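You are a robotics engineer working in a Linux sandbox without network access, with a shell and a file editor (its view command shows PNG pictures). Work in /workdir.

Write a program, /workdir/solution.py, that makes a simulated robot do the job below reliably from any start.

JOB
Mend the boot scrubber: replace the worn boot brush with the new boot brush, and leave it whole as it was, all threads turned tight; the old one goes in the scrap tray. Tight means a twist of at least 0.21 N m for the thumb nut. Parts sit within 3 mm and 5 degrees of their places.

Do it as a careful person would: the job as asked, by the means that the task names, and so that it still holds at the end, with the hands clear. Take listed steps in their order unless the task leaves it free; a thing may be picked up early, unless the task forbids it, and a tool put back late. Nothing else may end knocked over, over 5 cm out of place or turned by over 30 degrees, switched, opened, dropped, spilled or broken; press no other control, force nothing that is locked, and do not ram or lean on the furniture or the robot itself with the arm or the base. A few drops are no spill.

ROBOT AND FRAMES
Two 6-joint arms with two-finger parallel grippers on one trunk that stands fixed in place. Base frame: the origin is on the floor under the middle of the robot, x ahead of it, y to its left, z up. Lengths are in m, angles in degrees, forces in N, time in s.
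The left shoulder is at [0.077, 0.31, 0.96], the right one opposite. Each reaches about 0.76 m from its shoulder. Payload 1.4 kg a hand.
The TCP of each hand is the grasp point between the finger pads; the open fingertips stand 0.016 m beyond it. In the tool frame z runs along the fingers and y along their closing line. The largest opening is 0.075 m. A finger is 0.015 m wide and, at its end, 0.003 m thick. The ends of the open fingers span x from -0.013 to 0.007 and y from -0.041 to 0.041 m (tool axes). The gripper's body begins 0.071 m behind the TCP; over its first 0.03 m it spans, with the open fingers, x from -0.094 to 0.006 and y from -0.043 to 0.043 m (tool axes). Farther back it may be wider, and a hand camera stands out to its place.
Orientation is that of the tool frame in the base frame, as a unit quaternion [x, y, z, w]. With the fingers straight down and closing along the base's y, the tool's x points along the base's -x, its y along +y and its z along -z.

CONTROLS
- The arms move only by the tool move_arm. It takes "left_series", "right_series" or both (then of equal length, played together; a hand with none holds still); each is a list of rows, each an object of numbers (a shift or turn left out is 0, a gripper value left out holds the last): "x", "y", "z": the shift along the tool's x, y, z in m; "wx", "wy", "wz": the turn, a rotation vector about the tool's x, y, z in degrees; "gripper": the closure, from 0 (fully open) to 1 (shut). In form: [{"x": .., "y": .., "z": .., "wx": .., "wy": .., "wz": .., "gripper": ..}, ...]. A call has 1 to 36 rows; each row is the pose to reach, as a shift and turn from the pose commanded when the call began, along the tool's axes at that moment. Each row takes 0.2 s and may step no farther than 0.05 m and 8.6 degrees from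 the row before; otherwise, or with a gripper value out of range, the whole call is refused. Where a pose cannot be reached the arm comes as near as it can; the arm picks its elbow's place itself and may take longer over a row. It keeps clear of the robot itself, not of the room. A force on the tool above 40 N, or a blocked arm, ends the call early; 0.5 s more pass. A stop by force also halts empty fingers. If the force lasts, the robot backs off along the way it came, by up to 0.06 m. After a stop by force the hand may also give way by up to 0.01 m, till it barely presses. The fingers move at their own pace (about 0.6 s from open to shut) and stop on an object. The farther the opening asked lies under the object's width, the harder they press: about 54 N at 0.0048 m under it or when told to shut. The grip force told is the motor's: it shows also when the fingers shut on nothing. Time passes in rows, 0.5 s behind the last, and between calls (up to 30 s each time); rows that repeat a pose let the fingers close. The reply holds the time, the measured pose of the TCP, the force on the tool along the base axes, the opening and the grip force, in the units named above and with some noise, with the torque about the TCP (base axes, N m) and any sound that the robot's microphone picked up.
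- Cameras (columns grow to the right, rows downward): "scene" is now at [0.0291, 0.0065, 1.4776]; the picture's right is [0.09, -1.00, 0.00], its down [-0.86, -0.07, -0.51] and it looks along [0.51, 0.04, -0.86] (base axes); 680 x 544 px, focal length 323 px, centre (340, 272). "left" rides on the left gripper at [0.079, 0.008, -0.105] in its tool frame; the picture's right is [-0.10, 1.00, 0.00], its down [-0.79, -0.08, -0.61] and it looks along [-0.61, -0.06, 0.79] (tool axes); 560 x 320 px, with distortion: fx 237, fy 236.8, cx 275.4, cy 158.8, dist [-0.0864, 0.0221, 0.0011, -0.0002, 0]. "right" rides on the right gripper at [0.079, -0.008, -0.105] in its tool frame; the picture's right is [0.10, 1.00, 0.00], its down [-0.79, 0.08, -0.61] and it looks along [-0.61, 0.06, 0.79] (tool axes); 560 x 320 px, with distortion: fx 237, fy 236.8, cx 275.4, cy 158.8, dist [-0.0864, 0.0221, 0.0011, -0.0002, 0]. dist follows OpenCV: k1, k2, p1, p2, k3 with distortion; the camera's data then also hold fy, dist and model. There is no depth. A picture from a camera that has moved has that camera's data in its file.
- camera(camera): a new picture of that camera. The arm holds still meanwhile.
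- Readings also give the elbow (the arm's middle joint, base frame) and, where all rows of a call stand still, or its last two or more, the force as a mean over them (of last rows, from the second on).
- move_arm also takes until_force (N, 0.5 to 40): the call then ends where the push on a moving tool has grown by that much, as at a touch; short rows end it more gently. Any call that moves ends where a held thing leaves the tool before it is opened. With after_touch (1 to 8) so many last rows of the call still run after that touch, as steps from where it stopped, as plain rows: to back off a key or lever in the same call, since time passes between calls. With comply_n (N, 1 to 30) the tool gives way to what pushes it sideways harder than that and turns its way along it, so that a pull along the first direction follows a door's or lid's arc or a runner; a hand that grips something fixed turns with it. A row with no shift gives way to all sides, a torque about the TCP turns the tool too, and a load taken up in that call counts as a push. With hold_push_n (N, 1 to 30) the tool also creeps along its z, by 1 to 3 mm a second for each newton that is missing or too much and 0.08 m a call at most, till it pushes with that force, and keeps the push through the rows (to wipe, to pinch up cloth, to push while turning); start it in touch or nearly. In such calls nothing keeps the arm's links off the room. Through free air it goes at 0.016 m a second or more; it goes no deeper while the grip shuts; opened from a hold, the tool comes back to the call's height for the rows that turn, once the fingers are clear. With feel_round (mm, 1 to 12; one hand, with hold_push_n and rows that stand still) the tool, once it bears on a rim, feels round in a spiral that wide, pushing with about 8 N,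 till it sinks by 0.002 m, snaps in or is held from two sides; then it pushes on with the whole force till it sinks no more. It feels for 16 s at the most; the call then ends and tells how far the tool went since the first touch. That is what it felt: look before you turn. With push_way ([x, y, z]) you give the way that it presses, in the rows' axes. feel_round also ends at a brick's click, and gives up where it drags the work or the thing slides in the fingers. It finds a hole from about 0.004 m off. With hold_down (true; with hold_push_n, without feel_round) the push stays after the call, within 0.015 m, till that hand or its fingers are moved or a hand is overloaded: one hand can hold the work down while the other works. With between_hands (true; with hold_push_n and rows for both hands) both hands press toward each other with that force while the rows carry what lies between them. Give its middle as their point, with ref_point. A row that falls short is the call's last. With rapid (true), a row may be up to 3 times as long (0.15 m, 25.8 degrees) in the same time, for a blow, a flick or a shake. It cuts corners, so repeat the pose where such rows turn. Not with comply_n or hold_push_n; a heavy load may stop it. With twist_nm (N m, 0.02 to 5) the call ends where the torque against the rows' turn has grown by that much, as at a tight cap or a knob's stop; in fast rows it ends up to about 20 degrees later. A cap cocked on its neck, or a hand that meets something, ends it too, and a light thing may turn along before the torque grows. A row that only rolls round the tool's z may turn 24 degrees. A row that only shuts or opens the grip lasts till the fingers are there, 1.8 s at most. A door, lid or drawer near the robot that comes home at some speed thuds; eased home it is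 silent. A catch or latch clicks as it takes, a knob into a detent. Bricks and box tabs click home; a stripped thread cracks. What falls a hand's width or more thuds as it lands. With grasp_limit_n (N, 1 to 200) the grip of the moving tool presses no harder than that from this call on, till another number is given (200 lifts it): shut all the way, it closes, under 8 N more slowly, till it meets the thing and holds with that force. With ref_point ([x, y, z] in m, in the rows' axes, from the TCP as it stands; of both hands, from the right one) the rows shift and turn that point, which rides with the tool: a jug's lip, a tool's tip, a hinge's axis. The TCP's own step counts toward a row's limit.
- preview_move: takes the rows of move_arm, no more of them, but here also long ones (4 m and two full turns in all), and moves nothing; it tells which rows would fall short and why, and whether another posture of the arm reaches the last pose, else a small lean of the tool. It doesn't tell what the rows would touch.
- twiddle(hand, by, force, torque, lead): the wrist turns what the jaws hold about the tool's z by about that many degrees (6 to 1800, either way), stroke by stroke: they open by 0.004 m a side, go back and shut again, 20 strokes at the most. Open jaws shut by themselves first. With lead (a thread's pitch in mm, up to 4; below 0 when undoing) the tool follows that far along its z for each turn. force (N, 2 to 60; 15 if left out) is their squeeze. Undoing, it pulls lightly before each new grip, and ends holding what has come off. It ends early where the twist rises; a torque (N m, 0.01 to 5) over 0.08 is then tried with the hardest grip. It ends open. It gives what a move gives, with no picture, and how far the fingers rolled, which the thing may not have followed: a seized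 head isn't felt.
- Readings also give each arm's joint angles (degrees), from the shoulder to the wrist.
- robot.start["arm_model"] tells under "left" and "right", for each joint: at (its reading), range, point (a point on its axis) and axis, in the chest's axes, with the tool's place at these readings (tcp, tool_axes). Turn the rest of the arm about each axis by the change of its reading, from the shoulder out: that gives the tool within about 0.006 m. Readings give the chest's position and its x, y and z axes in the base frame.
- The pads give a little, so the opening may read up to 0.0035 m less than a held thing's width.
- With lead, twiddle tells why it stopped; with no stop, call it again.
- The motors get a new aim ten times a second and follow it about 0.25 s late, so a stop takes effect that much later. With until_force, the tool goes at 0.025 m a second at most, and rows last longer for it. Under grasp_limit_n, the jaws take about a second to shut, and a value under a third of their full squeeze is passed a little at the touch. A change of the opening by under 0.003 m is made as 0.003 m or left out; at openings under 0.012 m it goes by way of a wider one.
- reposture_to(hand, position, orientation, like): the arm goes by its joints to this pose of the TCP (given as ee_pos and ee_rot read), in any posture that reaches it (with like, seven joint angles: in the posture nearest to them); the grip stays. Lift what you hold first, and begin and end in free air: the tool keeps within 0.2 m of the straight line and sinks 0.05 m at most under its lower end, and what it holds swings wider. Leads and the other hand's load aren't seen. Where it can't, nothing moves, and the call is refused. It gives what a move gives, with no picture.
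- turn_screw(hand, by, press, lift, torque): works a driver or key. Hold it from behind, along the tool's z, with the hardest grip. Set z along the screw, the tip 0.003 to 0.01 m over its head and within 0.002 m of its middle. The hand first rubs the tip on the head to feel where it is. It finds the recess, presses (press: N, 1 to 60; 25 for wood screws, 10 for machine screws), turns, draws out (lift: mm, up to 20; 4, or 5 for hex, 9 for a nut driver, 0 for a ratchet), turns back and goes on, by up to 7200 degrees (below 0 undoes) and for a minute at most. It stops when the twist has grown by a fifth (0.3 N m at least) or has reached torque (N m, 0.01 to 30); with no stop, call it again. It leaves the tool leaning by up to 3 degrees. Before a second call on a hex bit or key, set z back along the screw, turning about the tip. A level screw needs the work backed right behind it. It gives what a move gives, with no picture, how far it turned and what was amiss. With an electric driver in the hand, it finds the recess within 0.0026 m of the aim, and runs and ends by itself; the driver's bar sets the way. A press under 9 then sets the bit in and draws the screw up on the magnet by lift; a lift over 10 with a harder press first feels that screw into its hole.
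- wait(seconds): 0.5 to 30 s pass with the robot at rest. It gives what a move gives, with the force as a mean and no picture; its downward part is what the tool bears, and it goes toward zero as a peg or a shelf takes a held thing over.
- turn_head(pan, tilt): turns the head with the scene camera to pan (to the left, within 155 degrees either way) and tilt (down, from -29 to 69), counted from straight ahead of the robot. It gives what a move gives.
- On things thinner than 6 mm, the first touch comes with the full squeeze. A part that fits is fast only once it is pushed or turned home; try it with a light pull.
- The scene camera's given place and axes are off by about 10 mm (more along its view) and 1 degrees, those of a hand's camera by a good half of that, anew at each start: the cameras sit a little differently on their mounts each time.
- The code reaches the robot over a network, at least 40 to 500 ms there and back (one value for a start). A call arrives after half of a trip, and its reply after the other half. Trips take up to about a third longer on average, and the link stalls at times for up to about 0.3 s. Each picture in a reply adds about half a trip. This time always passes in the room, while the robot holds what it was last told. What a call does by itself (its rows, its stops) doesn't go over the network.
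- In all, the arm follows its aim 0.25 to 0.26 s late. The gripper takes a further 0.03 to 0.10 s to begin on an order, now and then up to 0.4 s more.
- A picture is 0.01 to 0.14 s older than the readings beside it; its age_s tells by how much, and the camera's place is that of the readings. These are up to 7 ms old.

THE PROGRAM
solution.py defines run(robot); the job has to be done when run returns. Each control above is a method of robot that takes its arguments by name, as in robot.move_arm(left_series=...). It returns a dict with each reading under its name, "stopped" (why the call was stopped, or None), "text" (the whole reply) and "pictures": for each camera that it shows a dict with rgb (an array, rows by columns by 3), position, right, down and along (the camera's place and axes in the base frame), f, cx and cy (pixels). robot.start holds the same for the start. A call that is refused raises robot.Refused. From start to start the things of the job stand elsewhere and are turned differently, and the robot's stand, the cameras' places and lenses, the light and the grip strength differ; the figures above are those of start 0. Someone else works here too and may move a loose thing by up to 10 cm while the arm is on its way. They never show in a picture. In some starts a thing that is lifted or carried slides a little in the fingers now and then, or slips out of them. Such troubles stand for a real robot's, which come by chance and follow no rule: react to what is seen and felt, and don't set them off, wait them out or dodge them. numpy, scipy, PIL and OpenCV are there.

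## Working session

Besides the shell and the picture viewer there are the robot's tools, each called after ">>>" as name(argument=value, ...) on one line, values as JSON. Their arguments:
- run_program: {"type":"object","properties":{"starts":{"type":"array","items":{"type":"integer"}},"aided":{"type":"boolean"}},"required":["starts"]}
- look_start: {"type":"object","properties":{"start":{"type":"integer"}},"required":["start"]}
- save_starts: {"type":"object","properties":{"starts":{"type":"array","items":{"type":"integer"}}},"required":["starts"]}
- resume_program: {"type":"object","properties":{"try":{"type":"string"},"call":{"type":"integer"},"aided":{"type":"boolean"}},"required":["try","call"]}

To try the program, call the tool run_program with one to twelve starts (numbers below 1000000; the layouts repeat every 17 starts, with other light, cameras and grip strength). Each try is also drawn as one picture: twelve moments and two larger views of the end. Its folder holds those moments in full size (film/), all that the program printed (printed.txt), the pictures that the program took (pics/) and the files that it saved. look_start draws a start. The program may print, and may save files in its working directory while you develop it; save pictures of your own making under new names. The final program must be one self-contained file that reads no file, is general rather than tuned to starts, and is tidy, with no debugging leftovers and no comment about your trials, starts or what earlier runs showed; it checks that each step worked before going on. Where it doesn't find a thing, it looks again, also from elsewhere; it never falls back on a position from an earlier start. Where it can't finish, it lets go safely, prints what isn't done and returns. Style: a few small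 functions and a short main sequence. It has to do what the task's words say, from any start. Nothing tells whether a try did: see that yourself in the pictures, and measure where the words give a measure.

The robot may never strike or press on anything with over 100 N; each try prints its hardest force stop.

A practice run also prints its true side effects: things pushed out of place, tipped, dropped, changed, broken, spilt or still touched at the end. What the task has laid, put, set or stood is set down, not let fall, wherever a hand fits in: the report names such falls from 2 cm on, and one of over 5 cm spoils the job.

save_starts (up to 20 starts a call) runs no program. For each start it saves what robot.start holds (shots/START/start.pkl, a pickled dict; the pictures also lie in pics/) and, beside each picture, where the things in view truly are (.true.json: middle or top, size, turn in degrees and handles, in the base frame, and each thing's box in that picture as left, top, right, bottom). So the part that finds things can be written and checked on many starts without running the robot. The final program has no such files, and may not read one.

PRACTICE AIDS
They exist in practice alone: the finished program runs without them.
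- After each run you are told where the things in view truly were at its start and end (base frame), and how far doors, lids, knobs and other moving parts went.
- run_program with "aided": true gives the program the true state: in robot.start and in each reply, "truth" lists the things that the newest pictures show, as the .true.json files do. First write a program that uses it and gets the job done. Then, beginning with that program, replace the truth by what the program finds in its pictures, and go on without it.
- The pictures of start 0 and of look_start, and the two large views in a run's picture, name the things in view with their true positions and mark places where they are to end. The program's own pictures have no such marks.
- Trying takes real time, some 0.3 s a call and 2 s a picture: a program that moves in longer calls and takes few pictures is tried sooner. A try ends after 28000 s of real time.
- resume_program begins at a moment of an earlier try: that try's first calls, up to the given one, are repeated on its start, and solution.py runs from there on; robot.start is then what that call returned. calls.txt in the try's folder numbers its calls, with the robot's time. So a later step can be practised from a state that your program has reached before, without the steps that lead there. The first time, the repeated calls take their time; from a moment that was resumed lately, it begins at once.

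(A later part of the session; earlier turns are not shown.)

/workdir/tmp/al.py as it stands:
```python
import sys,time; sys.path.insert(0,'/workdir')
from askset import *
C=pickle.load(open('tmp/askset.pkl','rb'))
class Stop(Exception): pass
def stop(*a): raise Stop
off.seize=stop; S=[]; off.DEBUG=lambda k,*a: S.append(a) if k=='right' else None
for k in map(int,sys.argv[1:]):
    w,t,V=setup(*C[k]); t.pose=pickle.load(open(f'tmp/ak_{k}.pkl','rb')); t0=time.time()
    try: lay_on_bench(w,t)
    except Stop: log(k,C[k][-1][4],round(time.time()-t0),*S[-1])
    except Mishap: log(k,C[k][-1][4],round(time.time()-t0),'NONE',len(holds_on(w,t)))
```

```bash
cd /workdir && export OMP_NUM_THREADS=1 OPENBLAS_NUM_THREADS=1; (python tmp/al.py 2 4 5 6 8 9 11 > tmp/o1 2>&1 &  python tmp/al.py 13 14 16 17 19 32 35 > tmp/o2 2>&1; wait); cat tmp/o1 tmp/o2
```

```text
2 24 2 new brush left width 0.036 [30.  0. 33.] roll 0 slants 23 0 [507. 250. 780.]
4 9 2 worn brush left width 0.036 [ 0.  0. 29.] roll 0 slants 14 10 [480. 322. 780.]
5 40 1 new brush left width 0.052 [ 0.  0. 11.] roll -135 slants 38 45 [372.   628.   823.49]
6 121 2 NONE 0
8 98 5 worn brush right width 0.039 [ 0.  -8.4 19.5] roll -45 slants 14 46 [ 408.   -443.    797.89]
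9 113 3 worn brush right width 0.039 [ 0.   0.  19.5] roll 45 slants 22 45 [ 399.   -452.    797.54]
11 13 3 worn brush left width 0.052 [ 0.  0. 11.] roll 0 slants 12 0 [444. 556. 780.]
13 113 4 worn brush right width 0.039 [ 0.  -8.4 19.5] roll 45 slants 22 45 [ 345.   -389.    797.54]
14 113 4 worn brush right width 0.039 [ 0.  -8.4 19.5] roll 45 slants 22 45 [ 345.   -389.    797.54]
16 94 3 new brush left width 0.043 [-55.    0.   21.5] roll 45 slants 4 45 [453.   601.   797.54]
17 109 3 new brush left width 0.043 [30.   0.  21.5] roll 45 slants 22 46 [453.   682.   797.54]
19 46 2 NONE 0
32 84 5 worn brush right width 0.039 [55.  -8.4 19.5] roll 45 slants 6 45 [ 363.   -398.    797.54]
35 36 2 worn brush left width 0.036 [55.  0. 29.] roll 0 slants 34 0 [435. 601. 780.]
```

```bash
cd /workdir && wc -l src/*.py && cat src/d_arm.py
```

```text
   79 src/a_geom.py
  115 src/b_shapes.py
  186 src/c_vision.py
  191 src/d_arm.py
  139 src/e_world.py
  177 src/g_calibrate.py
  290 src/h_carry.py
  105 src/i_nuts.py
  110 src/j_fallen.py
  191 src/k_askew.py
   44 src/z_main.py
 1627 total
# ---------------------------------------------------------------- the arms

JOINTS = [0, 1, 3, 4, 5, 6]  # the third of the seven readings is a blank
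STICKING = np.radians([0.21, 0.68, 0.4, 0.34, 0.3, 0.29])  # how far a moving joint trails its command
SPARE_BEND = np.radians([0, 0, 27, 0, 0, 0])  # a straighter elbow leaves no reach in hand
FULL_OPENING, ROW_TIME = 0.075, 0.2


class Arm:
    """One arm. Poses are true tool poses: the joint readings corrected by what its camera has shown."""

    def __init__(self, robot, name):
        self.robot, self.name, self.side = robot, name, 1 if name == "left" else -1
        model, chest = robot.start["arm_model"][name], np.array(robot.start["chest position"])
        self.zero, self.range = np.radians(model["at"])[JOINTS], np.radians(model["range"])[JOINTS]
        self.points, self.axes = np.array(model["point"])[JOINTS] + chest, np.array(model["axis"])[JOINTS]
        self.axes /= norm(self.axes, axis=1, keepdims=True)
        self.tool = from_axes(model["tool_axes"], model["tcp"] + chest)
        self.offsets = np.zeros(6)
        self.read(robot.start)
        self.aim, self.closure, self.load, self.grasp = self.joints, 0.0, None, None
        self.drag, self.sag, self.learning = np.zeros(6), np.zeros(6), 1.0
        self.mount = inv(self.forward(self.joints)[0]) @ View(robot.start["pictures"][name]).pose

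    @property
    def limits(self):
        """The joints' limits hold for the readings as well as for the true angles."""
        return self.range - np.c_[np.minimum(self.offsets, 0), np.maximum(self.offsets, 0)]

    def forward(self, joints):
        """Tool pose and Jacobian."""
        pose, axes, points = np.eye(4), [], []
        for axis, point, angle in zip(self.axes, self.points, joints - self.zero):
            axes.append(pose[:3, :3] @ axis)
            points.append(apply(pose, point))
            pose = pose @ from_vector(np.r_[point, axis * angle]) @ shift(*-point)
        pose = pose @ self.tool
        return pose, np.c_[np.cross(axes, pose[:3, 3] - points), axes].T

    def inverse(self, goal, joints):
        """Joint angles for a tool pose, limits aside, or None if the arm is too short."""
        for _ in range(25):
            pose, jacobian = self.forward(joints)
            miss = np.r_[goal[:3, 3] - pose[:3, 3], cv2.Rodrigues(goal[:3, :3] @ pose[:3, :3].T)[0][:, 0]]
            if abs(miss).max() < 1e-5:
                return joints
            step = np.linalg.solve(jacobian.T @ jacobian + 1e-6 * np.eye(6), jacobian.T @ miss)
            joints = joints + step * min(1, 0.5 / abs(step).max())
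        return None

    def bearing(self, pose):
        return np.degrees(np.arctan2(*(pose[:2, 3] - self.points[0, :2])[::-1]))

    def roll(self, pose):
        """How far a tool pose is turned from the arm's own direction."""
        return (yaw_of(pose @ DOWN) - self.bearing(pose) + 180) % 360 - 180

    def solve(self, goal):
        """The joint readings at which the tool is truly at goal, or None."""
        azimuth, roll = np.radians([self.bearing(goal), self.roll(goal)])
        joints = self.inverse(goal, np.array([azimuth * self.axes[0, 2], 0.6, 1.2, 1.1, np.pi / 2, roll * self.side]))
        return None if joints is None else joints - self.offsets

    def slack(self, *goals):
        """Degrees left to the nearest joint limit over these poses; negative if one is out of reach."""
        worst = np.inf
        for goal in goals:
            joints = self.solve(goal)
            if joints is None:
                return -90.0
            worst = min(worst, *(joints - self.limits[:, 0] - SPARE_BEND), *(self.limits[:, 1] - joints))
        return np.degrees(worst)

    def eased(self, goal, tips=range(0, 11, 2), margin=0):
        """The pose tipped outward by the first of these angles that brings it within reach, else by the best."""
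        pivot, tried = shift(*goal[:3, 3]) @ turn(z=self.bearing(goal)), []
        for tip in tips:
            pose = pivot @ turn(y=-tip) @ inv(pivot) @ goal
            tried.append((self.slack(pose), pose))
            if tried[-1][0] > margin:
                break
        return max(tried, key=lambda t: t[0])[1]

    def reaches(self, goal, margin):
        """Whether a pose is so many degrees inside the joints' limits; a margin below 0 allows that much tipping."""
        return self.slack(self.eased(goal, range(0, 1 - margin, 2)) if margin < 0 else goal) > max(margin, 0)

    def read(self, reply):
        self.reply, self.opening = reply, reply[self.name + "_gripper_width"]
        self.force, self.twist = np.array(reply[self.name + "_ft_force"]), reply[self.name + "_ft_torque"][2]
        told = from_axes(Rotation.from_quat(reply[self.name + "_ee_rot"]).as_matrix().T, reply[self.name + "_ee_pos"])
        rough = np.radians(reply[self.name + "_joint angles"])[JOINTS]
        fine = self.inverse(told, rough)
        self.joints = rough if fine is None else rough + np.clip(fine - rough, -0.005, 0.005)

    @property
    def pose(self):
        return self.forward(self.joints + self.offsets)[0]

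    def send(self, aims, closures, **options):
        """Play joint commands as the rows of one call."""
        start, rows = inv(self.forward(self.aim)[0]), []
        for aim, closure in zip(aims, closures):
            v = to_vector(start @ self.forward(aim)[0])
            rows.append(dict(zip(("x", "y", "z", "wx", "wy", "wz", "gripper"),
                                 np.r_[v[:3], np.degrees(v[3:]), closure].tolist())))
        self.read(self.robot.move_arm(**{self.name + "_series": rows}, **options))
        self.aim, self.closure = aims[-1], closures[-1]
        whole = not self.reply["stopped"] and "out of reach" not in self.reply["text"]
        if not whole or "hold_push_n" in options:
            self.aim, self.drag, self.sag, self.learning = self.joints, np.zeros(6), np.zeros(6), 1.0
        DEBUG("move", self, options, len(rows))
        return whole

    def play(self, path, closures=None, touching=False, **options):
        """Follow joint postures, aiming past each by what friction and load hold back. True if nothing stopped it."""
        rows, at = [(self.aim, self.closure)], self.joints
        longest, widest = (0.05, 25) if options.get("rapid") else (0.048, 8.4)
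        for joints, closure in zip(path, closures or [self.closure] * len(path)):
            last, moves = rows[-1][0], abs(joints - at) > 0.001
            self.drag, at = np.where(moves, np.sign(joints - at) * STICKING, self.drag), np.where(moves, joints, at)
            aim = np.where(moves, at + self.drag + self.sag, last)
            aim = np.clip(aim, self.limits[:, 0] + 0.006, self.limits[:, 1] - 0.006)
            distance, angle = gap(self.forward(last)[0], self.forward(aim)[0])
            count = int(max(distance / longest, angle / widest) * 1.03) + 1
            rows += [(last + (aim - last) * (k + 1) / count, closure) for k in range(count)]
        whole = all(self.send(*zip(*rows[k:k + 36]), **options) for k in range(1, len(rows), 36))
        if whole and not touching:
            self.sag = self.sag + self.learning * (self.aim - self.drag - self.sag - self.joints)
            self.learning = 0.6
        return whole

    def postures(self, poses):
        path = [self.solve(self.eased(pose)) for pose in poses]
        if any(joints is None for joints in path):
            raise Mishap("a place is out of reach")
        return path

    def travel(self, *goals):
        """Go by the joints through these poses."""
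        path = [self.joints]
        for joints in self.postures(goals):
            poses = [self.forward(path[-1] + (joints - path[-1]) * t)[0] for t in np.linspace(0, 1, 5)]
            count = int(max(max(d / 0.035, a / 14) for d, a in map(gap, poses, poses[1:])) * 4) + 1
            path += list(np.linspace(path[-1], joints, count + 1)[1:])
        return self.play(path[1:], rapid=True)

    def line(self, *goals, speed=0.08, **options):
        """Move the tool in straight lines through these poses."""
        poses = [self.pose]
        for goal in goals:
            start, (distance, angle) = poses[-1], gap(poses[-1], goal)
            count = int(max(distance / speed / ROW_TIME, angle / 6)) + 1
            poses += [between(start, goal, (k + 1) / count) for k in range(count)]
        return self.play(self.postures(poses[1:]), **options)

    def settle(self, goal, within=0.001):
        """Creep up on goal till the readings say that the tool is there."""
        sag, before = self.sag, self.pose
        for attempt in range(5):
            distance, angle = gap(self.pose, goal)
            if attempt > 1 and distance > 0.002: DEBUG("settle", attempt, round(distance * 1000, 1))
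            if distance < within and angle < 0.7:
                return
            if attempt > 1 and distance > 0.006 and gap(self.pose, before)[0] < 0.0015:
                self.sag = sag
                self.relax()
                raise Mishap(f"the {self.name} hand met something")
            before = self.pose
            self.line(goal, goal, goal, speed=max(0.02, distance * 1.5))

    def relax(self):
        """Stop pressing on whatever the tool touches."""
        self.drag = np.zeros(6)
        self.send([self.joints + self.sag], [self.closure])

    def grip(self, opening):
        """Open the fingers so far, or shut them hard; returns the opening reached."""
        self.send([self.aim], [1 - opening / FULL_OPENING])
        self.learning = 1.0
        return self.opening

    def snap(self):
        view = View(self.robot.camera(camera=self.name)["pictures"][self.name])
        view.pose = self.pose @ self.mount
        if self.load:
            self.load.pose = self.pose @ inv(self.grasp)
        view.hand = [part.at(inv(self.mount)) for part in hand_parts(self.opening, self.side)]
        return view
```

```bash
cd /workdir && cat src/h_carry.py src/z_main.py
```

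```text
# ---------------------------------------------------------------- picking up and putting down

def holds(arm, thing):
    return abs(arm.opening - thing.width) < thing.leeway


def check_grip(arm, thing):
    if not holds(arm, thing):
        raise Mishap(f"the {thing.name} is not in the fingers")


def carry(arm, *goals, **options):
    """Move the hand with its load in straight lines."""
    whole = arm.line(*goals, **options)
    check_grip(arm, arm.load)
    if not options.get("touching"): DEBUG("trail", arm.load.name, round(gap(arm.pose, goals[-1])[0] * 1000, 1))
    if not whole or gap(arm.pose, goals[-1])[0] > 0.025:
        raise Mishap(f"the {arm.load.name} met something")


def way_between(world, thing, start, end):
    """Poses that lift a thing over the scrubber and take it across, turning it mostly on the open side."""
    height = BENCH + (0.066 if thing in world.nuts and gap(start, end)[0] < 0.1 else 0.088)
    outward = gap(end, world.base.pose)[0] > gap(start, world.base.pose)[0]
    turned = [between(start, end, t * t if outward else t * (2 - t)) for t in np.linspace(0, 1, 7)]
    return [shift(*(xy - pose[:2, 3]), height - thing.heights(pose).min()) @ pose
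            for xy, pose in zip(np.linspace(start[:2, 3], end[:2, 3], 7), turned)]


def fits_hand(world, arm, thing, pose, margin):
    """Whether the arm reaches this tool pose and has room there to open its fingers."""
    (parts, points), least = hand_room(thing.width, thing.opening), 0.002 if margin > 0 else -0.002
    return (arm.reaches(pose, margin) and world.room(apply(pose, points), thing) > least
            and all(clearance(apply(inv(pose) @ other.pose, other.skin), parts) > least for other in world.besides(thing)))


def route(world, arm, thing, starts, grasp, place, margin):
    """The easiest of the start poses and turn of the place between which the arm can carry a thing; or None."""
    def effort(start, end):
        return gap(start, end.pose)[1] + abs(arm.roll(start @ grasp)) + abs(arm.roll(end.pose @ grasp))

    ends = [end for end in map(place.turned, thing.turns) if starts and fits_hand(world, arm, thing, end.pose @ grasp, margin)]
    for start, end in sorted(product(starts, ends), key=lambda pair: effort(*pair)):
        swing = np.radians(gap(start, end.pose)[1]) * thing.size
        way = (pose @ grasp for pose in way_between(world, thing, start, end.pose))
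        if swing < 0.3 and all(arm.reaches(pose, margin if margin > 0 else -10) for pose in way):
            return start, end
    return None


def plan(world, thing, place, margins=(12, 4, 0, -4)):
    """An arm, a grasp (the tool's pose in the thing's frame) and the thing's pose to go with it; or None."""
    def effort(arm, lean, offset, margin):
        far = arm.side * (thing.pose[1, 3] + place.pose[1, 3])
        return abs(lean - liked) + 700 * abs(offset - thing.offsets[0]) + {12: 0, 4: 12, 0: 60, -4: 120}[margin] - 50 * far

    liked = 3 + 10 * (thing.mishaps // 2 % 3)  # a lean that keeps failing gives way to another
    ways = product(world.arms, range(-25, 41, 5), thing.offsets, margins)
    for arm, lean, offset, margin in sorted(ways, key=lambda way: effort(*way)):
        grasp = hand_at(shift(offset, 0, thing.hold), 0, lean)
        starts = [thing.pose @ turn(z=angle) for angle in thing.turns]
        starts = [start for start in starts if fits_hand(world, arm, thing, start @ grasp, margin)]
        found = route(world, arm, thing, starts, grasp, place, margin)
        if found:
            DEBUG("plan", thing.name, arm.name, lean, offset, arm.roll(found[0] @ grasp), arm.roll(found[1].pose @ grasp))
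            return arm, grasp, found[0]
    return None


def take(arm, thing):
    """Note that the shut fingers hold the thing; they have centred it and turned it square."""
    check_grip(arm, thing)
    pads = to_vector(inv(thing.pose @ thing.grip) @ arm.pose @ PAD @ DOWN) * [1, 0, 1, 0, 1, 0]
    arm.load, arm.grasp = thing, thing.grip @ from_vector(pads) @ DOWN @ inv(PAD)
    thing.host, thing.seated = None, False


def raised(pose, height, back=0.0):
    """A tool pose moved up, and back toward its camera's side, in the plane between the fingers."""
    backward = np.cross([0, 0, 1], pose[:3, 1])
    return shift(*(height * np.cross(pose[:3, 1], backward) + back * backward)) @ pose


def viewpoint(thing, grasp, height):
    """A tool pose over the grasp, drawn back so that the hand's camera shows the thing's near end."""
    return raised(thing.pose @ grasp, height, 4 * height * thing.size)


def seize(world, arm, thing, grasp):
    """Come down on a thing, looking at it on the way, and grip it."""
    take_turn(world, arm)
    arm.grip(thing.opening)
    arm.travel(aloft(arm, viewpoint(thing, grasp, 0.1), max(CRUISE, thing.heights(thing.pose).max() + 0.05)))
    if not look(world, arm, thing, ROUGHLY, 24, thing.least_share()):
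        raise Mishap(f"the {thing.name} is not where it was")
    arm.line(viewpoint(thing, grasp, 0.035))
    if not look(world, arm, thing, CLOSELY, 12, thing.least_share()):
        raise Mishap(f"the {thing.name} has moved")
    arm.settle(raised(thing.pose @ grasp, 0.014), 0.0015)
    arm.line(thing.pose @ grasp, speed=0.03, touching=True)
    while arm.grip(0) > thing.width + 0.008 and gap(arm.pose, thing.pose @ grasp)[0] < 0.006:  # shut on a rim under it
        arm.grip(thing.opening)
        arm.settle(raised(arm.pose, 0.004), 0.0015)
    take(arm, thing)


def pick(world, thing, place):
    """Grip a thing in a way that lets it be put in its place; returns the arm."""
    way = plan(world, thing, place)
    if not way:
        raise Mishap(f"neither arm can bring the {thing.name} to its place")
    arm, grasp, turned = way
    thing.parts, thing.pose = world.shape([thing], turned), turned
    seize(world, arm, thing, grasp)
    return arm


def circle(arm, goal, radius):
    """Press toward goal while going round it, rocking a little about the upright."""
    angles = np.linspace(0, 4 * np.pi, 17)
    sizes = radius * np.minimum(1, 1.7 * np.sin(angles / 4))
    carry(arm, *[shift(*(goal[:3, 3] + [r * np.cos(a), r * np.sin(a), 0])) @ turn(z=300 * r * np.sin(1.5 * a))
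                 @ shift(*-goal[:3, 3]) @ goal for a, r in zip(angles, sizes)], touching=True)


def lower(arm, goal):
    """Go down through goal till the load is held up and pressed on lightly; returns how far above goal that is."""
    aim = left = arm.pose[2, 3] - goal[2, 3]
    while left - aim < 0.007:
        aim -= 0.005
        carry(arm, shift(z=aim) @ goal, shift(z=aim) @ goal, speed=0.03, touching=True)
        left = arm.pose[2, 3] - goal[2, 3]
        DEBUG("lower", round(aim * 1000, 1), (arm.pose[:3, 3] - goal[:3, 3]) * 1000)
    return left


def look_at_load(world, arm, view):
    """Correct the grasp by how the load lies in the fingers."""
    if any(world.fit(view, arm.load, IN_HAND, reach) for reach in (12, 30)):
        arm.grasp = inv(arm.load.pose) @ arm.pose


def line_up(world, arm, place, height):
    """Hold the load so high over its place, by a picture that shows both."""
    arm.settle(shift(z=height) @ place.pose @ arm.grasp, 0.0015)
    view = arm.snap()
    if place.host:
        world.fit(view, place.host, CLOSELY, 8)
    look_at_load(world, arm, view)


def way_on(world, arm, place):
    """The turn of the place to which the arm can take its load; or None."""
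    routes = (route(world, arm, arm.load, [arm.pose @ inv(arm.grasp)], arm.grasp, place, margin) for margin in (4, 0, -6))
    return next((found[1] for found in routes if found), None)


def carry_over(world, arm, place):
    """Lift the load and carry it over its place; returns that place, turned to suit the arm."""
    thing = arm.load
    carry(arm, way_between(world, thing, arm.pose @ inv(arm.grasp), place.pose)[0] @ arm.grasp, speed=0.04)
    look_at_load(world, arm, arm.snap())
    if thing.heights(thing.pose).min() < BENCH + NUT_SEAT + THREAD_LENGTH + 0.005:
        raise Mishap(f"the {thing.name} does not come free")
    for _ in range(3):
        place = way_on(world, arm, place)
        if not place:
            raise Mishap(f"the {thing.name} is held awkwardly")
        way = way_between(world, thing, arm.pose @ inv(arm.grasp), place.pose)
        carry(arm, *[pose @ arm.grasp for pose in way], speed=min(0.16, 0.05 + gap(way[0], way[-1])[0] / 3))
        view, host, before = arm.snap(), place.host, place.pose
        if host and not (world.fit(view, host, ROUGHLY, 20) or world.search(view, host, host.pose, 0.13)):
            break
        if gap(before, place.pose)[0] < 0.02:
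            return place
    raise Mishap(f"the place of the {thing.name} is not to be seen")


def release(arm, back=0.0):
    """Open the fingers, draw them back so far along their own slant, and rise."""
    arm.relax()
    arm.grip(arm.load.opening)
    arm.load = None
    if back:
        arm.line(raised(arm.pose, back), speed=0.04)
    rise(arm)


def insert(world, arm, place):
    """Work the load into a snug place, circling ever wider where it is held up."""
    for _ in range(4):
        for height in (0.016, 0.005):
            line_up(world, arm, place, place.depth + height)
        goal = place.pose @ arm.grasp
        arm.settle(shift(z=place.depth + 0.004) @ goal)
        DEBUG("aligned", (arm.pose[:3, 3] - goal[:3, 3]) * 1000)
        for radius in arm.load.width * np.array([0.1, 0.1, 0.13, 0.16]):
            left = lower(arm, goal)
            circle(arm, shift(z=left - 0.006) @ goal, radius)
            DEBUG("circled", (arm.pose[:3, 3] - goal[:3, 3]) * 1000)
            if left < 0.0045:
                return
        carry(arm, shift(z=place.depth + 0.012) @ goal, speed=0.04)
    raise Mishap(f"the {arm.load.name} does not go into its place")


def put(world, arm, place):
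    """Set the load down in its place and see that it lies there."""
    thing, place = arm.load, carry_over(world, arm, place)
    if place.snug:
        insert(world, arm, place)
    else:
        line_up(world, arm, place, place.depth + 0.016)
        lower(arm, place.pose @ arm.grasp)
    release(arm)
    thing.pose, thing.host = place.pose, place.host
    arm.travel(aloft(arm, viewpoint(thing, arm.grasp, 0.1)))
    seen = look(world, arm, thing, ROUGHLY, 12)
    astray = norm(apply(thing.pose, thing.skin) - apply(place.pose, thing.skin), axis=1).max()
    DEBUG("put", thing.name, seen, round(astray * 1000, 1))
    if not seen or astray > (0.005 + place.depth / 4 if place.snug else 0.025):
        raise Mishap(f"the {thing.name} does not lie in its place")
    if place.snug:
        thing.pose, thing.seated = place.pose, True


def let_go(arm):
    """Lower what the hand may hold onto whatever is under it, and rise."""
    if arm.load:
        with suppress(Mishap):
            lower(arm, arm.pose)
        release(arm)
    elif arm.closure > 0.9:
        arm.grip(FULL_OPENING)
    rise(arm)


def empty_hand(world, arm):
    """After a mishap: put what the hand still holds on a free part of the bench."""
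    if arm.load:
        arm.grip(0)
        arm.load.pose = arm.pose @ inv(arm.grasp)
    if arm.load and holds(arm, arm.load):
        place = next((place for place in free_places(world, arm.load) if way_on(world, arm, place)), None)
        if place:
            with suppress(Mishap):
                put(world, arm, place)
    let_go(arm)


def persist(action, world, thing, host):
    """Do something with a thing on its way to a host; after any mishap, find both and begin again."""
    for thing.mishaps in range(10):
        try:
            if thing.mishaps:
                for arm in world.arms:
                    empty_hand(world, arm)
                find(world, host or world.base)
                if not thing.seated or thing.mishaps > 2:
                    thing.host, thing.seated = None, False
                    (set_upright if thing in world.nuts else set_level)(world, thing)
            return action(world, thing)
        except Mishap as mishap:
            print(f"Trying again: {mishap}.")
            DEBUG("MISHAP", mishap)
    raise Failed(f"the {thing.name} is not in its place")


def bring(world, thing, place, via=None):
    """Move a thing to its place, by way of another if neither arm reaches all the way."""
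    def move(*_):
        if thing in world.nuts and on_stud(world, thing):
            return put(world, unscrew(world, thing), place)
        if via and not plan(world, thing, place):
            put(world, pick(world, thing, via), via)
        return put(world, pick(world, thing, place), place)

    persist(move, world, thing, place.host)


def set_aside(world, thing):
    map_bench(world)
    ways = product((4, 0, -4), free_places(world, thing))
    place = next((place for margin, place in ways if plan(world, thing, place, [margin])), None)
    if not place:
        raise Failed(f"there is no room for the {thing.name}")
    DEBUG("aside", place.pose[:3, 3], yaw_of(place.pose))
    bring(world, thing, place)


# ---------------------------------------------------------------- the job

def parking(world, nut):
    """The place of a nut on the scrubber's plate, in front of its stud."""
    return Place(world.base, shift(world.seats[nut][0, 3], -0.068, PLATE_TOP))


def screw_on(world, nut):
    stud = Place(world.base, world.seats[nut] @ shift(z=THREAD_LENGTH), 0.0095, snug=True)
    for _ in range(3):
        bring(world, nut, stud, via=parking(world, nut))
        if persist(tighten, world, nut, world.base):
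            return
    raise Failed(f"the {nut.name} does not go tight on the frame")


def job(world):
    base, frame, (left_nut, right_nut) = world.base, world.frame, world.nuts
    return [("find the parts", get_ready),
            ("take off the left nut", bring, left_nut, parking(world, left_nut)),
            ("take off the right nut", bring, right_nut, parking(world, right_nut)),
            ("take off the scraper frame", set_aside, frame),
            ("put the worn brush in the scrap tray", bring, world.worn, Place(world.tray, shift(z=0.004) @ turn(z=90), 0.026)),
            ("fit the new brush", bring, world.new, Place(base, shift(z=BRUSH_SEAT), 0.006, snug=True)),
            ("put the scraper frame back", bring, frame, Place(base, shift(z=FRAME_SEAT), 0.026, snug=True)),
            ("screw the left nut tight", screw_on, left_nut),
            ("screw the right nut tight", screw_on, right_nut)]


def run(robot):
    world = World(robot)
    steps = job(world)
    try:
        while steps:
            _, action, *things = steps[0]
            action(world, *things)
            steps.pop(0)
        print("The boot scrubber is mended.")
    except (Failed, robot.Refused) as reason:
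        print(f"Stopped: {reason}. Still to do: {'; '.join(step[0] for step in steps)}.")
    for arm in world.arms:
        with suppress(Failed, robot.Refused):
            let_go(arm)
            go_home(arm)
```

```bash
cd /workdir && cat src/a_geom.py src/b_shapes.py src/e_world.py
```

```text
from contextlib import suppress
from copy import copy
from functools import cache
from itertools import combinations, product

import cv2
import numpy as np
from numpy.linalg import inv, norm
from scipy.optimize import least_squares
from scipy.spatial import ConvexHull
from scipy.spatial.transform import Rotation


class Failed(Exception):
    """A step did not work and cannot be made good."""


class Mishap(Failed):
    """A step did not work; it can be tried again after a new look."""


# ---------------------------------------------------------------- poses (4 x 4 matrices)

def shift(x=0.0, y=0.0, z=0.0):
    pose = np.eye(4)
    pose[:3, 3] = x, y, z
    return pose


def from_vector(v):
    """Pose from a shift and a rotation vector."""
    pose = shift(*v[:3])
    pose[:3, :3] = cv2.Rodrigues(np.array(v[3:], float))[0]
    return pose


def to_vector(pose):
    return np.r_[pose[:3, 3], Rotation.from_matrix(pose[:3, :3]).as_rotvec()]


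def turn(x=0.0, y=0.0, z=0.0):
    return from_vector(np.radians([0, 0, 0, x, y, z]))


def from_axes(axes, position):
    pose = shift(*position)
    pose[:3, :3] = Rotation.from_matrix(np.transpose(axes)).as_matrix()
    return pose


def apply(pose, points):
    return np.asarray(points) @ pose[:3, :3].T + pose[:3, 3]


def yaw_of(pose):
    return np.degrees(np.arctan2(pose[1, 0], pose[0, 0]))


def tilt_of(pose):
    return np.degrees(np.arccos(np.clip(pose[2, 2], -1, 1)))


def level(pose):
    return shift(*pose[:3, 3]) @ turn(z=yaw_of(pose))


def gap(a, b):
    """Distance (m) and angle (degrees) between two poses."""
    v = to_vector(inv(a) @ b)
    return norm(v[:3]), np.degrees(norm(v[3:]))


def between(a, b, t):
    return a @ from_vector(to_vector(inv(a) @ b) * t)


DOWN = turn(y=180)  # fingers down, hand camera on the robot's side


# ---------------------------------------------------------------- shapes of the things (mm)

COLOURS = dict(red=(160, 62, 56), wood=(210, 160, 98), brass=(160, 125, 30), steel=(150, 150, 143),
               black=(55, 54, 54), mud=(75, 62, 48), tan=(105, 82, 52), straw=(185, 145, 45), stalk=(210, 190, 135),
               grey=(135, 137, 140), hand=(85, 85, 87), bench=(82, 90, 74), pale=(190, 190, 185))
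OPPONENT = np.array([[1, -1, 0], [0, 1, -1], [0.1, 0.2, 0.1]])  # red-green, yellow-blue, brightness


class Part:
    """A convex piece of one colour. Only a sharp one has an outline worth fitting."""

    def __init__(self, corners_mm, colour, sharp=True):
        self.corners = np.array(corners_mm, float) / 1000
        self.faces = np.unique(ConvexHull(self.corners).equations.round(7), axis=0)
        self.colour, self.sharp = OPPONENT @ COLOURS[colour], sharp

    def at(self, pose):
        moved = copy(self)
        moved.corners, moved.faces = apply(pose, self.corners), self.faces @ inv(pose)
        return moved


def skin(parts):
    """Points along the edges of the parts, some millimetres apart."""
    sides = [part.corners[list(ends)] for part in parts
             for ends in {pair for face in ConvexHull(part.corners).simplices for pair in combinations(sorted(face), 2)}]
    points = np.vstack([np.linspace(a, b, int(norm(a - b) / 0.005) + 2) for a, b in sides])
    return points[np.unique(np.round(points / 0.004), axis=0, return_index=True)[1]]


def clearance(points, parts):
    """How far the points are from the parts; negative inside one."""
    return min((points @ part.faces[:, :3].T + part.faces[:, 3]).max(1).min() for part in parts)


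def box(xs, ys, zs, bevel=0.0):
    signs = np.array([[i, j, k] for i in (-1, 1) for j in (-1, 1) for k in (-1, 1)])
    middle, half = np.mean([xs, ys, zs], 1), np.ptp([xs, ys, zs], axis=1) / 2
    ways = np.vstack([np.eye(3), (1 - np.eye(3)) * 0.707]) if bevel else [np.zeros(3)]
    return np.vstack([middle + signs * (half - bevel + bevel * way) for way in ways])


def drum(rings, x=0.0):
    a = np.linspace(0, 2 * np.pi, 32, endpoint=False)
    return np.vstack([np.c_[x + r * np.cos(a), r * np.sin(a), np.full(32, z)] for r, z in rings])


def hand_parts(opening, side):
    """The fingers and the gripper's body in the tool frame; the two hands mirror each other."""
    waist = [(7.4, 5.9, -12.8), (7.4, 0.3, -12.8), (-27.5, 0.3, -12.8), (-27.5, 3.9, -12.8)]
    tip = waist + [(x, y, 11.7) for x in (7.4, -1) for y in (-0.1, 1.9)] + [(-5.3, -0.1, 15.2)]
    pieces = [(box((-4, 5.9), (-20, 34.8), (-76, -64.2)) - [0, opening * 500, 0]) * [1, -side, 1]]
    for way, shoulder, (x, y, z) in ((side, (7.4, 22.2, -52.4), (4.5, 24.1, -70.1)),
                                     (-side, (7.4, 23.4, -55.5), (7.4, 23.8, -63.2))):
        root = waist + [shoulder, (x, y, z), (x, 5, z), (-58.3, 2.7, -47.1), (-80, 5, z), (-80, y, z)]
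        pieces += [(np.array(piece) + [0, opening * 500, 0]) * [1, way, 1] for piece in (tip, root)]
    return [Part(piece, "hand") for piece in pieces] + [Part(box((-90, 1), (-42, 42), (-100, -68)), "hand", False)]


@cache
def hand_room(width, opening):
    """Parts and skin of the room that a hand with its camera takes up as it shuts from opening to width."""
    finger = np.array([(x, y, z) for x, thick, z in ((7.4, 3, 11.7), (-13, 3, 15), (7.4, 24, -71), (-94, 24, -71))
                       for y in (width * 500, opening * 500 + thick)])
    pieces = finger, finger * [1, -1, 1], box((-94, 6), (-43, 43), (-101, -71)), box((60, 100), (-28, 28), (-125, -90))
    parts = [Part(piece, "hand") for piece in pieces]
    return parts, skin(parts)


def base_parts():
    parts = [Part(box((-160, 160), (-100, 100), (4, 18.3), 1.5), "red"),
             Part(box((-140, 140), (-80, 80), (-20, 18)), "bench", False),
             Part(box((-100, 100), (-31, 31), (18, 23.5)), "red", False)]
    for s in (-1, 1):
        parts += [Part(box((-70, 70), (84.4 * s, 98.2 * s), (18, 77.9), 2), "wood"),
                  Part(box((-62, 62), (60 * s, 85 * s), (38, 76)), "black", False),
                  Part(drum([(11, 18), (11, 36.5)], 125 * s), "red"),
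                  Part(drum([(4, 36), (4, 55.5), (2.5, 57)], 125 * s), "steel")]
    return parts


def frame_parts():
    end = np.array([(x, s * y, z) for x, y in ((74.7, 30), (137, 30), (145, 22)) for s in (-1, 1) for z in (0, 3)])
    pieces = end, box((-75, 75), (22.3, 30), (0, 3)), box((77, 79.8), (-26.8, 26.8), (3, 23.6))
    holes = [Part(drum([(4.5, 3), (4.5, 3.1)], 125 * s), "black") for s in (-1, 1)]
    return [Part(piece * [s, s, 1], "steel") for piece in pieces for s in (-1, 1)] + holes


@cache
def nut_parts(tilt):
    """A nut that rests tipped so far about y. Lying flat, its side mirrors the ground and shows no outline."""
    radius, aslant, tipped = 16.3 if tilt else 15.5, 0 < tilt < 180, turn(y=tilt) @ shift(z=-0.0118)
    parts = [Part(drum([(8.5, 0), (8.5, 6.7)]), "brass", aslant),
             Part(drum([(radius - 0.3, 6.7), (radius, 7.2)]), "brass", tilt > 0),
             Part(drum([(radius, 7.2), (radius, 16.5)]), "brass", aslant),
             Part(drum([(radius, 16.5), (radius - 0.3, 17)]), "brass", tilt < 180)]
    lowest = min(apply(tipped, part.corners)[:, 2].min() for part in parts)
    bores = [Part(drum([(4.2, z), (4.2, z + 0.1)]), "black") for z in (-0.1, 17)]
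    return [part.at(shift(z=-lowest) @ tipped) for part in parts + bores]


def brush_parts(worn):
    board = box((-95, 95), (-26, 26), (0, 18.3), 1.2)
    if worn:
        return [Part(board, "tan"), Part(box((-69, 69), (-20, 20), (18, 39)), "mud", False)]
    return [Part(board, "wood"), Part(box((-69, 69), (-18.5, 18.5), (18, 43)), "stalk", False),
            Part(box((-69, 69), (-18.5, 18.5), (43, 43.3)), "straw")]


def tray_parts():
    return ([Part(box((-65, 65), (-120, 120), (0, 4)), "grey")]
            + [Part(box((62 * s, 65 * s), (-120, 120), (0, 30)), "grey") for s in (-1, 1)]
            + [Part(box((-65, 65), (117 * s, 120 * s), (0, 30)), "grey") for s in (-1, 1)])


# ---------------------------------------------------------------- what is known of the bench

BENCH = 0.78
WORK_AREA, MAP_CELLS = shift(0.42, 0.1, BENCH) @ turn(z=180), 200
PLATE_TOP, BRUSH_SEAT, FRAME_SEAT, NUT_SEAT = 0.0183, 0.019, 0.037, 0.040
STUD_SPAN, PITCH, THREAD_LENGTH = 0.125, 0.00125, 0.0075
LEVEL = 6  # a thing that is tilted by more degrees lies askew
# doubt about a pose, in mm and degrees along and about the thing's own axes
ROUGHLY, RESTING = (15, 15, 8, 2, 2, 5), (15, 15, 4, 2, 2, 5)
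CLOSELY, IN_HAND = (4, 4, 3, 1, 1, 1.5), (4, 0.7, 2, 0.3, 4, 0.7)


class Thing:
    """Something on the bench; its origin is the middle of its foot.

    It is gripped across its width, at the height hold and at one of the offsets along it, the first if possible."""

    def __init__(self, name, parts, width=0.0, hold=0.0, offsets=(0,), turns=(0, 180)):
        self.name, self.parts, self.skin = name, parts, skin(parts)
        self.full_width, self.hold, self.offsets, self.turns = width, hold, offsets, turns
        self.pose, self.size, self.host, self.seated, self.mishaps = shift(x=-5), self.skin.max(), None, False, 0
        self.grip_across(np.eye(4), width)

    def grip_across(self, grip, width, leeway=0.004):
        """From now on the fingers are to close along the y axis of grip, on that width."""
        self.grip, self.width, self.leeway, self.opening = grip, width, leeway, min(width + 0.018, FULL_OPENING)

    def least_share(self):
        """How much of its outline has to be seen before it is gripped."""
        return 0.35 if tilt_of(self.pose) > LEVEL else max(0.45, 0.78 - 0.15 * self.mishaps)

    def heights(self, pose):
        return apply(pose, self.skin)[:, 2]


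class Nut(Thing):
    def __init__(self, name):
        super().__init__(name, nut_parts(0), 0.031, 0.0115, turns=range(0, 360, 20))
        self.tilt = 0

    def tip(self, tilt):
        """Note the tilt at which it rests. Aslant, the fingers may meet it at any of its widths."""
        self.tilt, self.parts, self.leeway = tilt, nut_parts(tilt), 0.02 if tilt % 180 else 0.004

    def least_share(self):
        return 0.3 if self.tilt else super().least_share()


class Place:
    """Where a thing is to go: on a host, or on the bench. It goes in by depth; a snug place is felt for."""

    def __init__(self, host, offset, depth=0.0, snug=False):
        self.host, self.offset, self.depth, self.snug = host, offset, depth, snug

    @property
    def pose(self):
        return self.host.pose @ self.offset if self.host else self.offset

    def turned(self, angle):
        pivot = shift(*self.offset[:3, 3])
        return Place(self.host, pivot @ turn(z=angle) @ inv(pivot) @ self.offset, self.depth, self.snug)


class World:
    def __init__(self, robot):
        self.robot, self.head_error, self.bare = robot, np.eye(4), None
        self.arms = Arm(robot, "left"), Arm(robot, "right")
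        self.base, self.tray = Thing("scrubber", base_parts()), Thing("scrap tray", tray_parts())
        self.frame = Thing("scraper frame", frame_parts(), 0.06, 0.003, (-0.012, 0.0))
        self.worn = Thing("worn brush", brush_parts(True), 0.052, 0.0172, (0.0, -0.02, 0.02, -0.04, 0.04, -0.06, 0.06))
        self.new = Thing("new brush", brush_parts(False), 0.052, 0.0155, (-0.035, -0.05, -0.02, 0.0))
        self.nuts = [Nut("left nut"), Nut("right nut")]
        self.things = [self.base, self.tray, self.frame, self.worn, self.new] + self.nuts
        self.seats = {self.frame: shift(z=FRAME_SEAT), self.worn: shift(z=BRUSH_SEAT),
                      self.nuts[0]: shift(-STUD_SPAN, 0, NUT_SEAT), self.nuts[1]: shift(STUD_SPAN, 0, NUT_SEAT)}
        for thing, seat in self.seats.items():
            thing.pose, thing.host, thing.seated = self.base.pose @ seat, self.base, True

    def group(self, thing):
        return [other for other in self.things if other is thing or other.host is thing]

    def move(self, thing, pose):
        """Note a new pose of a thing; what rests on it goes along."""
        change = pose @ inv(thing.pose)
        for other in self.group(thing):
            other.pose = change @ other.pose

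    def shape(self, things, origin):
        return [part.at(inv(origin) @ thing.pose) for thing in things for part in thing.parts]

    def besides(self, thing):
        return [other for other in self.things if other not in self.group(thing)]

    def room(self, points, thing):
        return clearance(points, self.shape(self.besides(thing), np.eye(4)))

    def match(self, view, thing, guess, spread, reach):
        if thing in self.nuts and spread is not IN_HAND:  # too small to tell its distance by, so it keeps its height
            spread = *spread[:2], 1, *spread[3:]
        seen, share = fit_outline(view, self.shape(self.group(thing), thing.pose), inv(view.pose) @ guess, spread,
                                  self.shape(self.besides(thing), view.pose) + view.hand, reach)
        DEBUG("look", thing.name, round(share, 2), to_vector(inv(guess) @ view.pose @ seen) * ([1000] * 3 + [57.3] * 3))
        return view.pose @ seen, share

    def fit(self, view, thing, spread, reach, least=0.45):
        """Correct a thing's pose from a picture. False if less than that share of its outline is seen there."""
        pose, share = self.match(view, thing, thing.pose, spread, reach)
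        if share > least:
            self.move(thing, pose)
        return share > least

    def may_lie(self, thing, pose, doubt):
        """Whether a thing could rest at this pose: on something, in nothing, and not where its twin is."""
        room = self.room(apply(pose, thing.skin), thing) if thing.width else np.inf
        twins = [other for other in self.besides(thing) if other.width == thing.width != 0]
        return (-doubt < room and min(room, thing.heights(pose).min() - BENCH - 0.01) < doubt
                and all(gap(pose, twin.pose)[0] > 0.025 for twin in twins))

    def search(self, view, thing, middle, radius, least=1.15):
        """Look for a thing all round middle, on the bench or on other things. False if it isn't seen.

        A place scores up to 1 for its colours and 1 for its outline, and needs the least score given."""
        parts, found = self.shape(self.group(thing), thing.pose), []
        pose, share = self.match(view, thing, thing.pose, RESTING, 16)
        if share > 0.7 and self.may_lie(thing, pose, 0.007):
            found.append((0.6 + share, pose))
        for height in (0, PLATE_TOP, NUT_SEAT, 0.06) if thing.width else (0,):
            plane = shift(*middle[:2, 3], BENCH + height) @ turn(z=yaw_of(middle))
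            for likeness, guess in likely_places(view, parts, plane, radius):
                if self.may_lie(thing, guess, 0.012):
                    pose, share = self.match(view, thing, guess, RESTING, 10)
                    if share > 0.45 and likeness + share > least and self.may_lie(thing, pose, 0.007):
                        found.append((likeness + share, pose))
                    DEBUG("cand", height, round(likeness, 2), round(share, 2), pose[:3, 3] * 1000)
        if found:
            self.move(thing, max(found, key=lambda f: f[0])[1])
        return bool(found)
```

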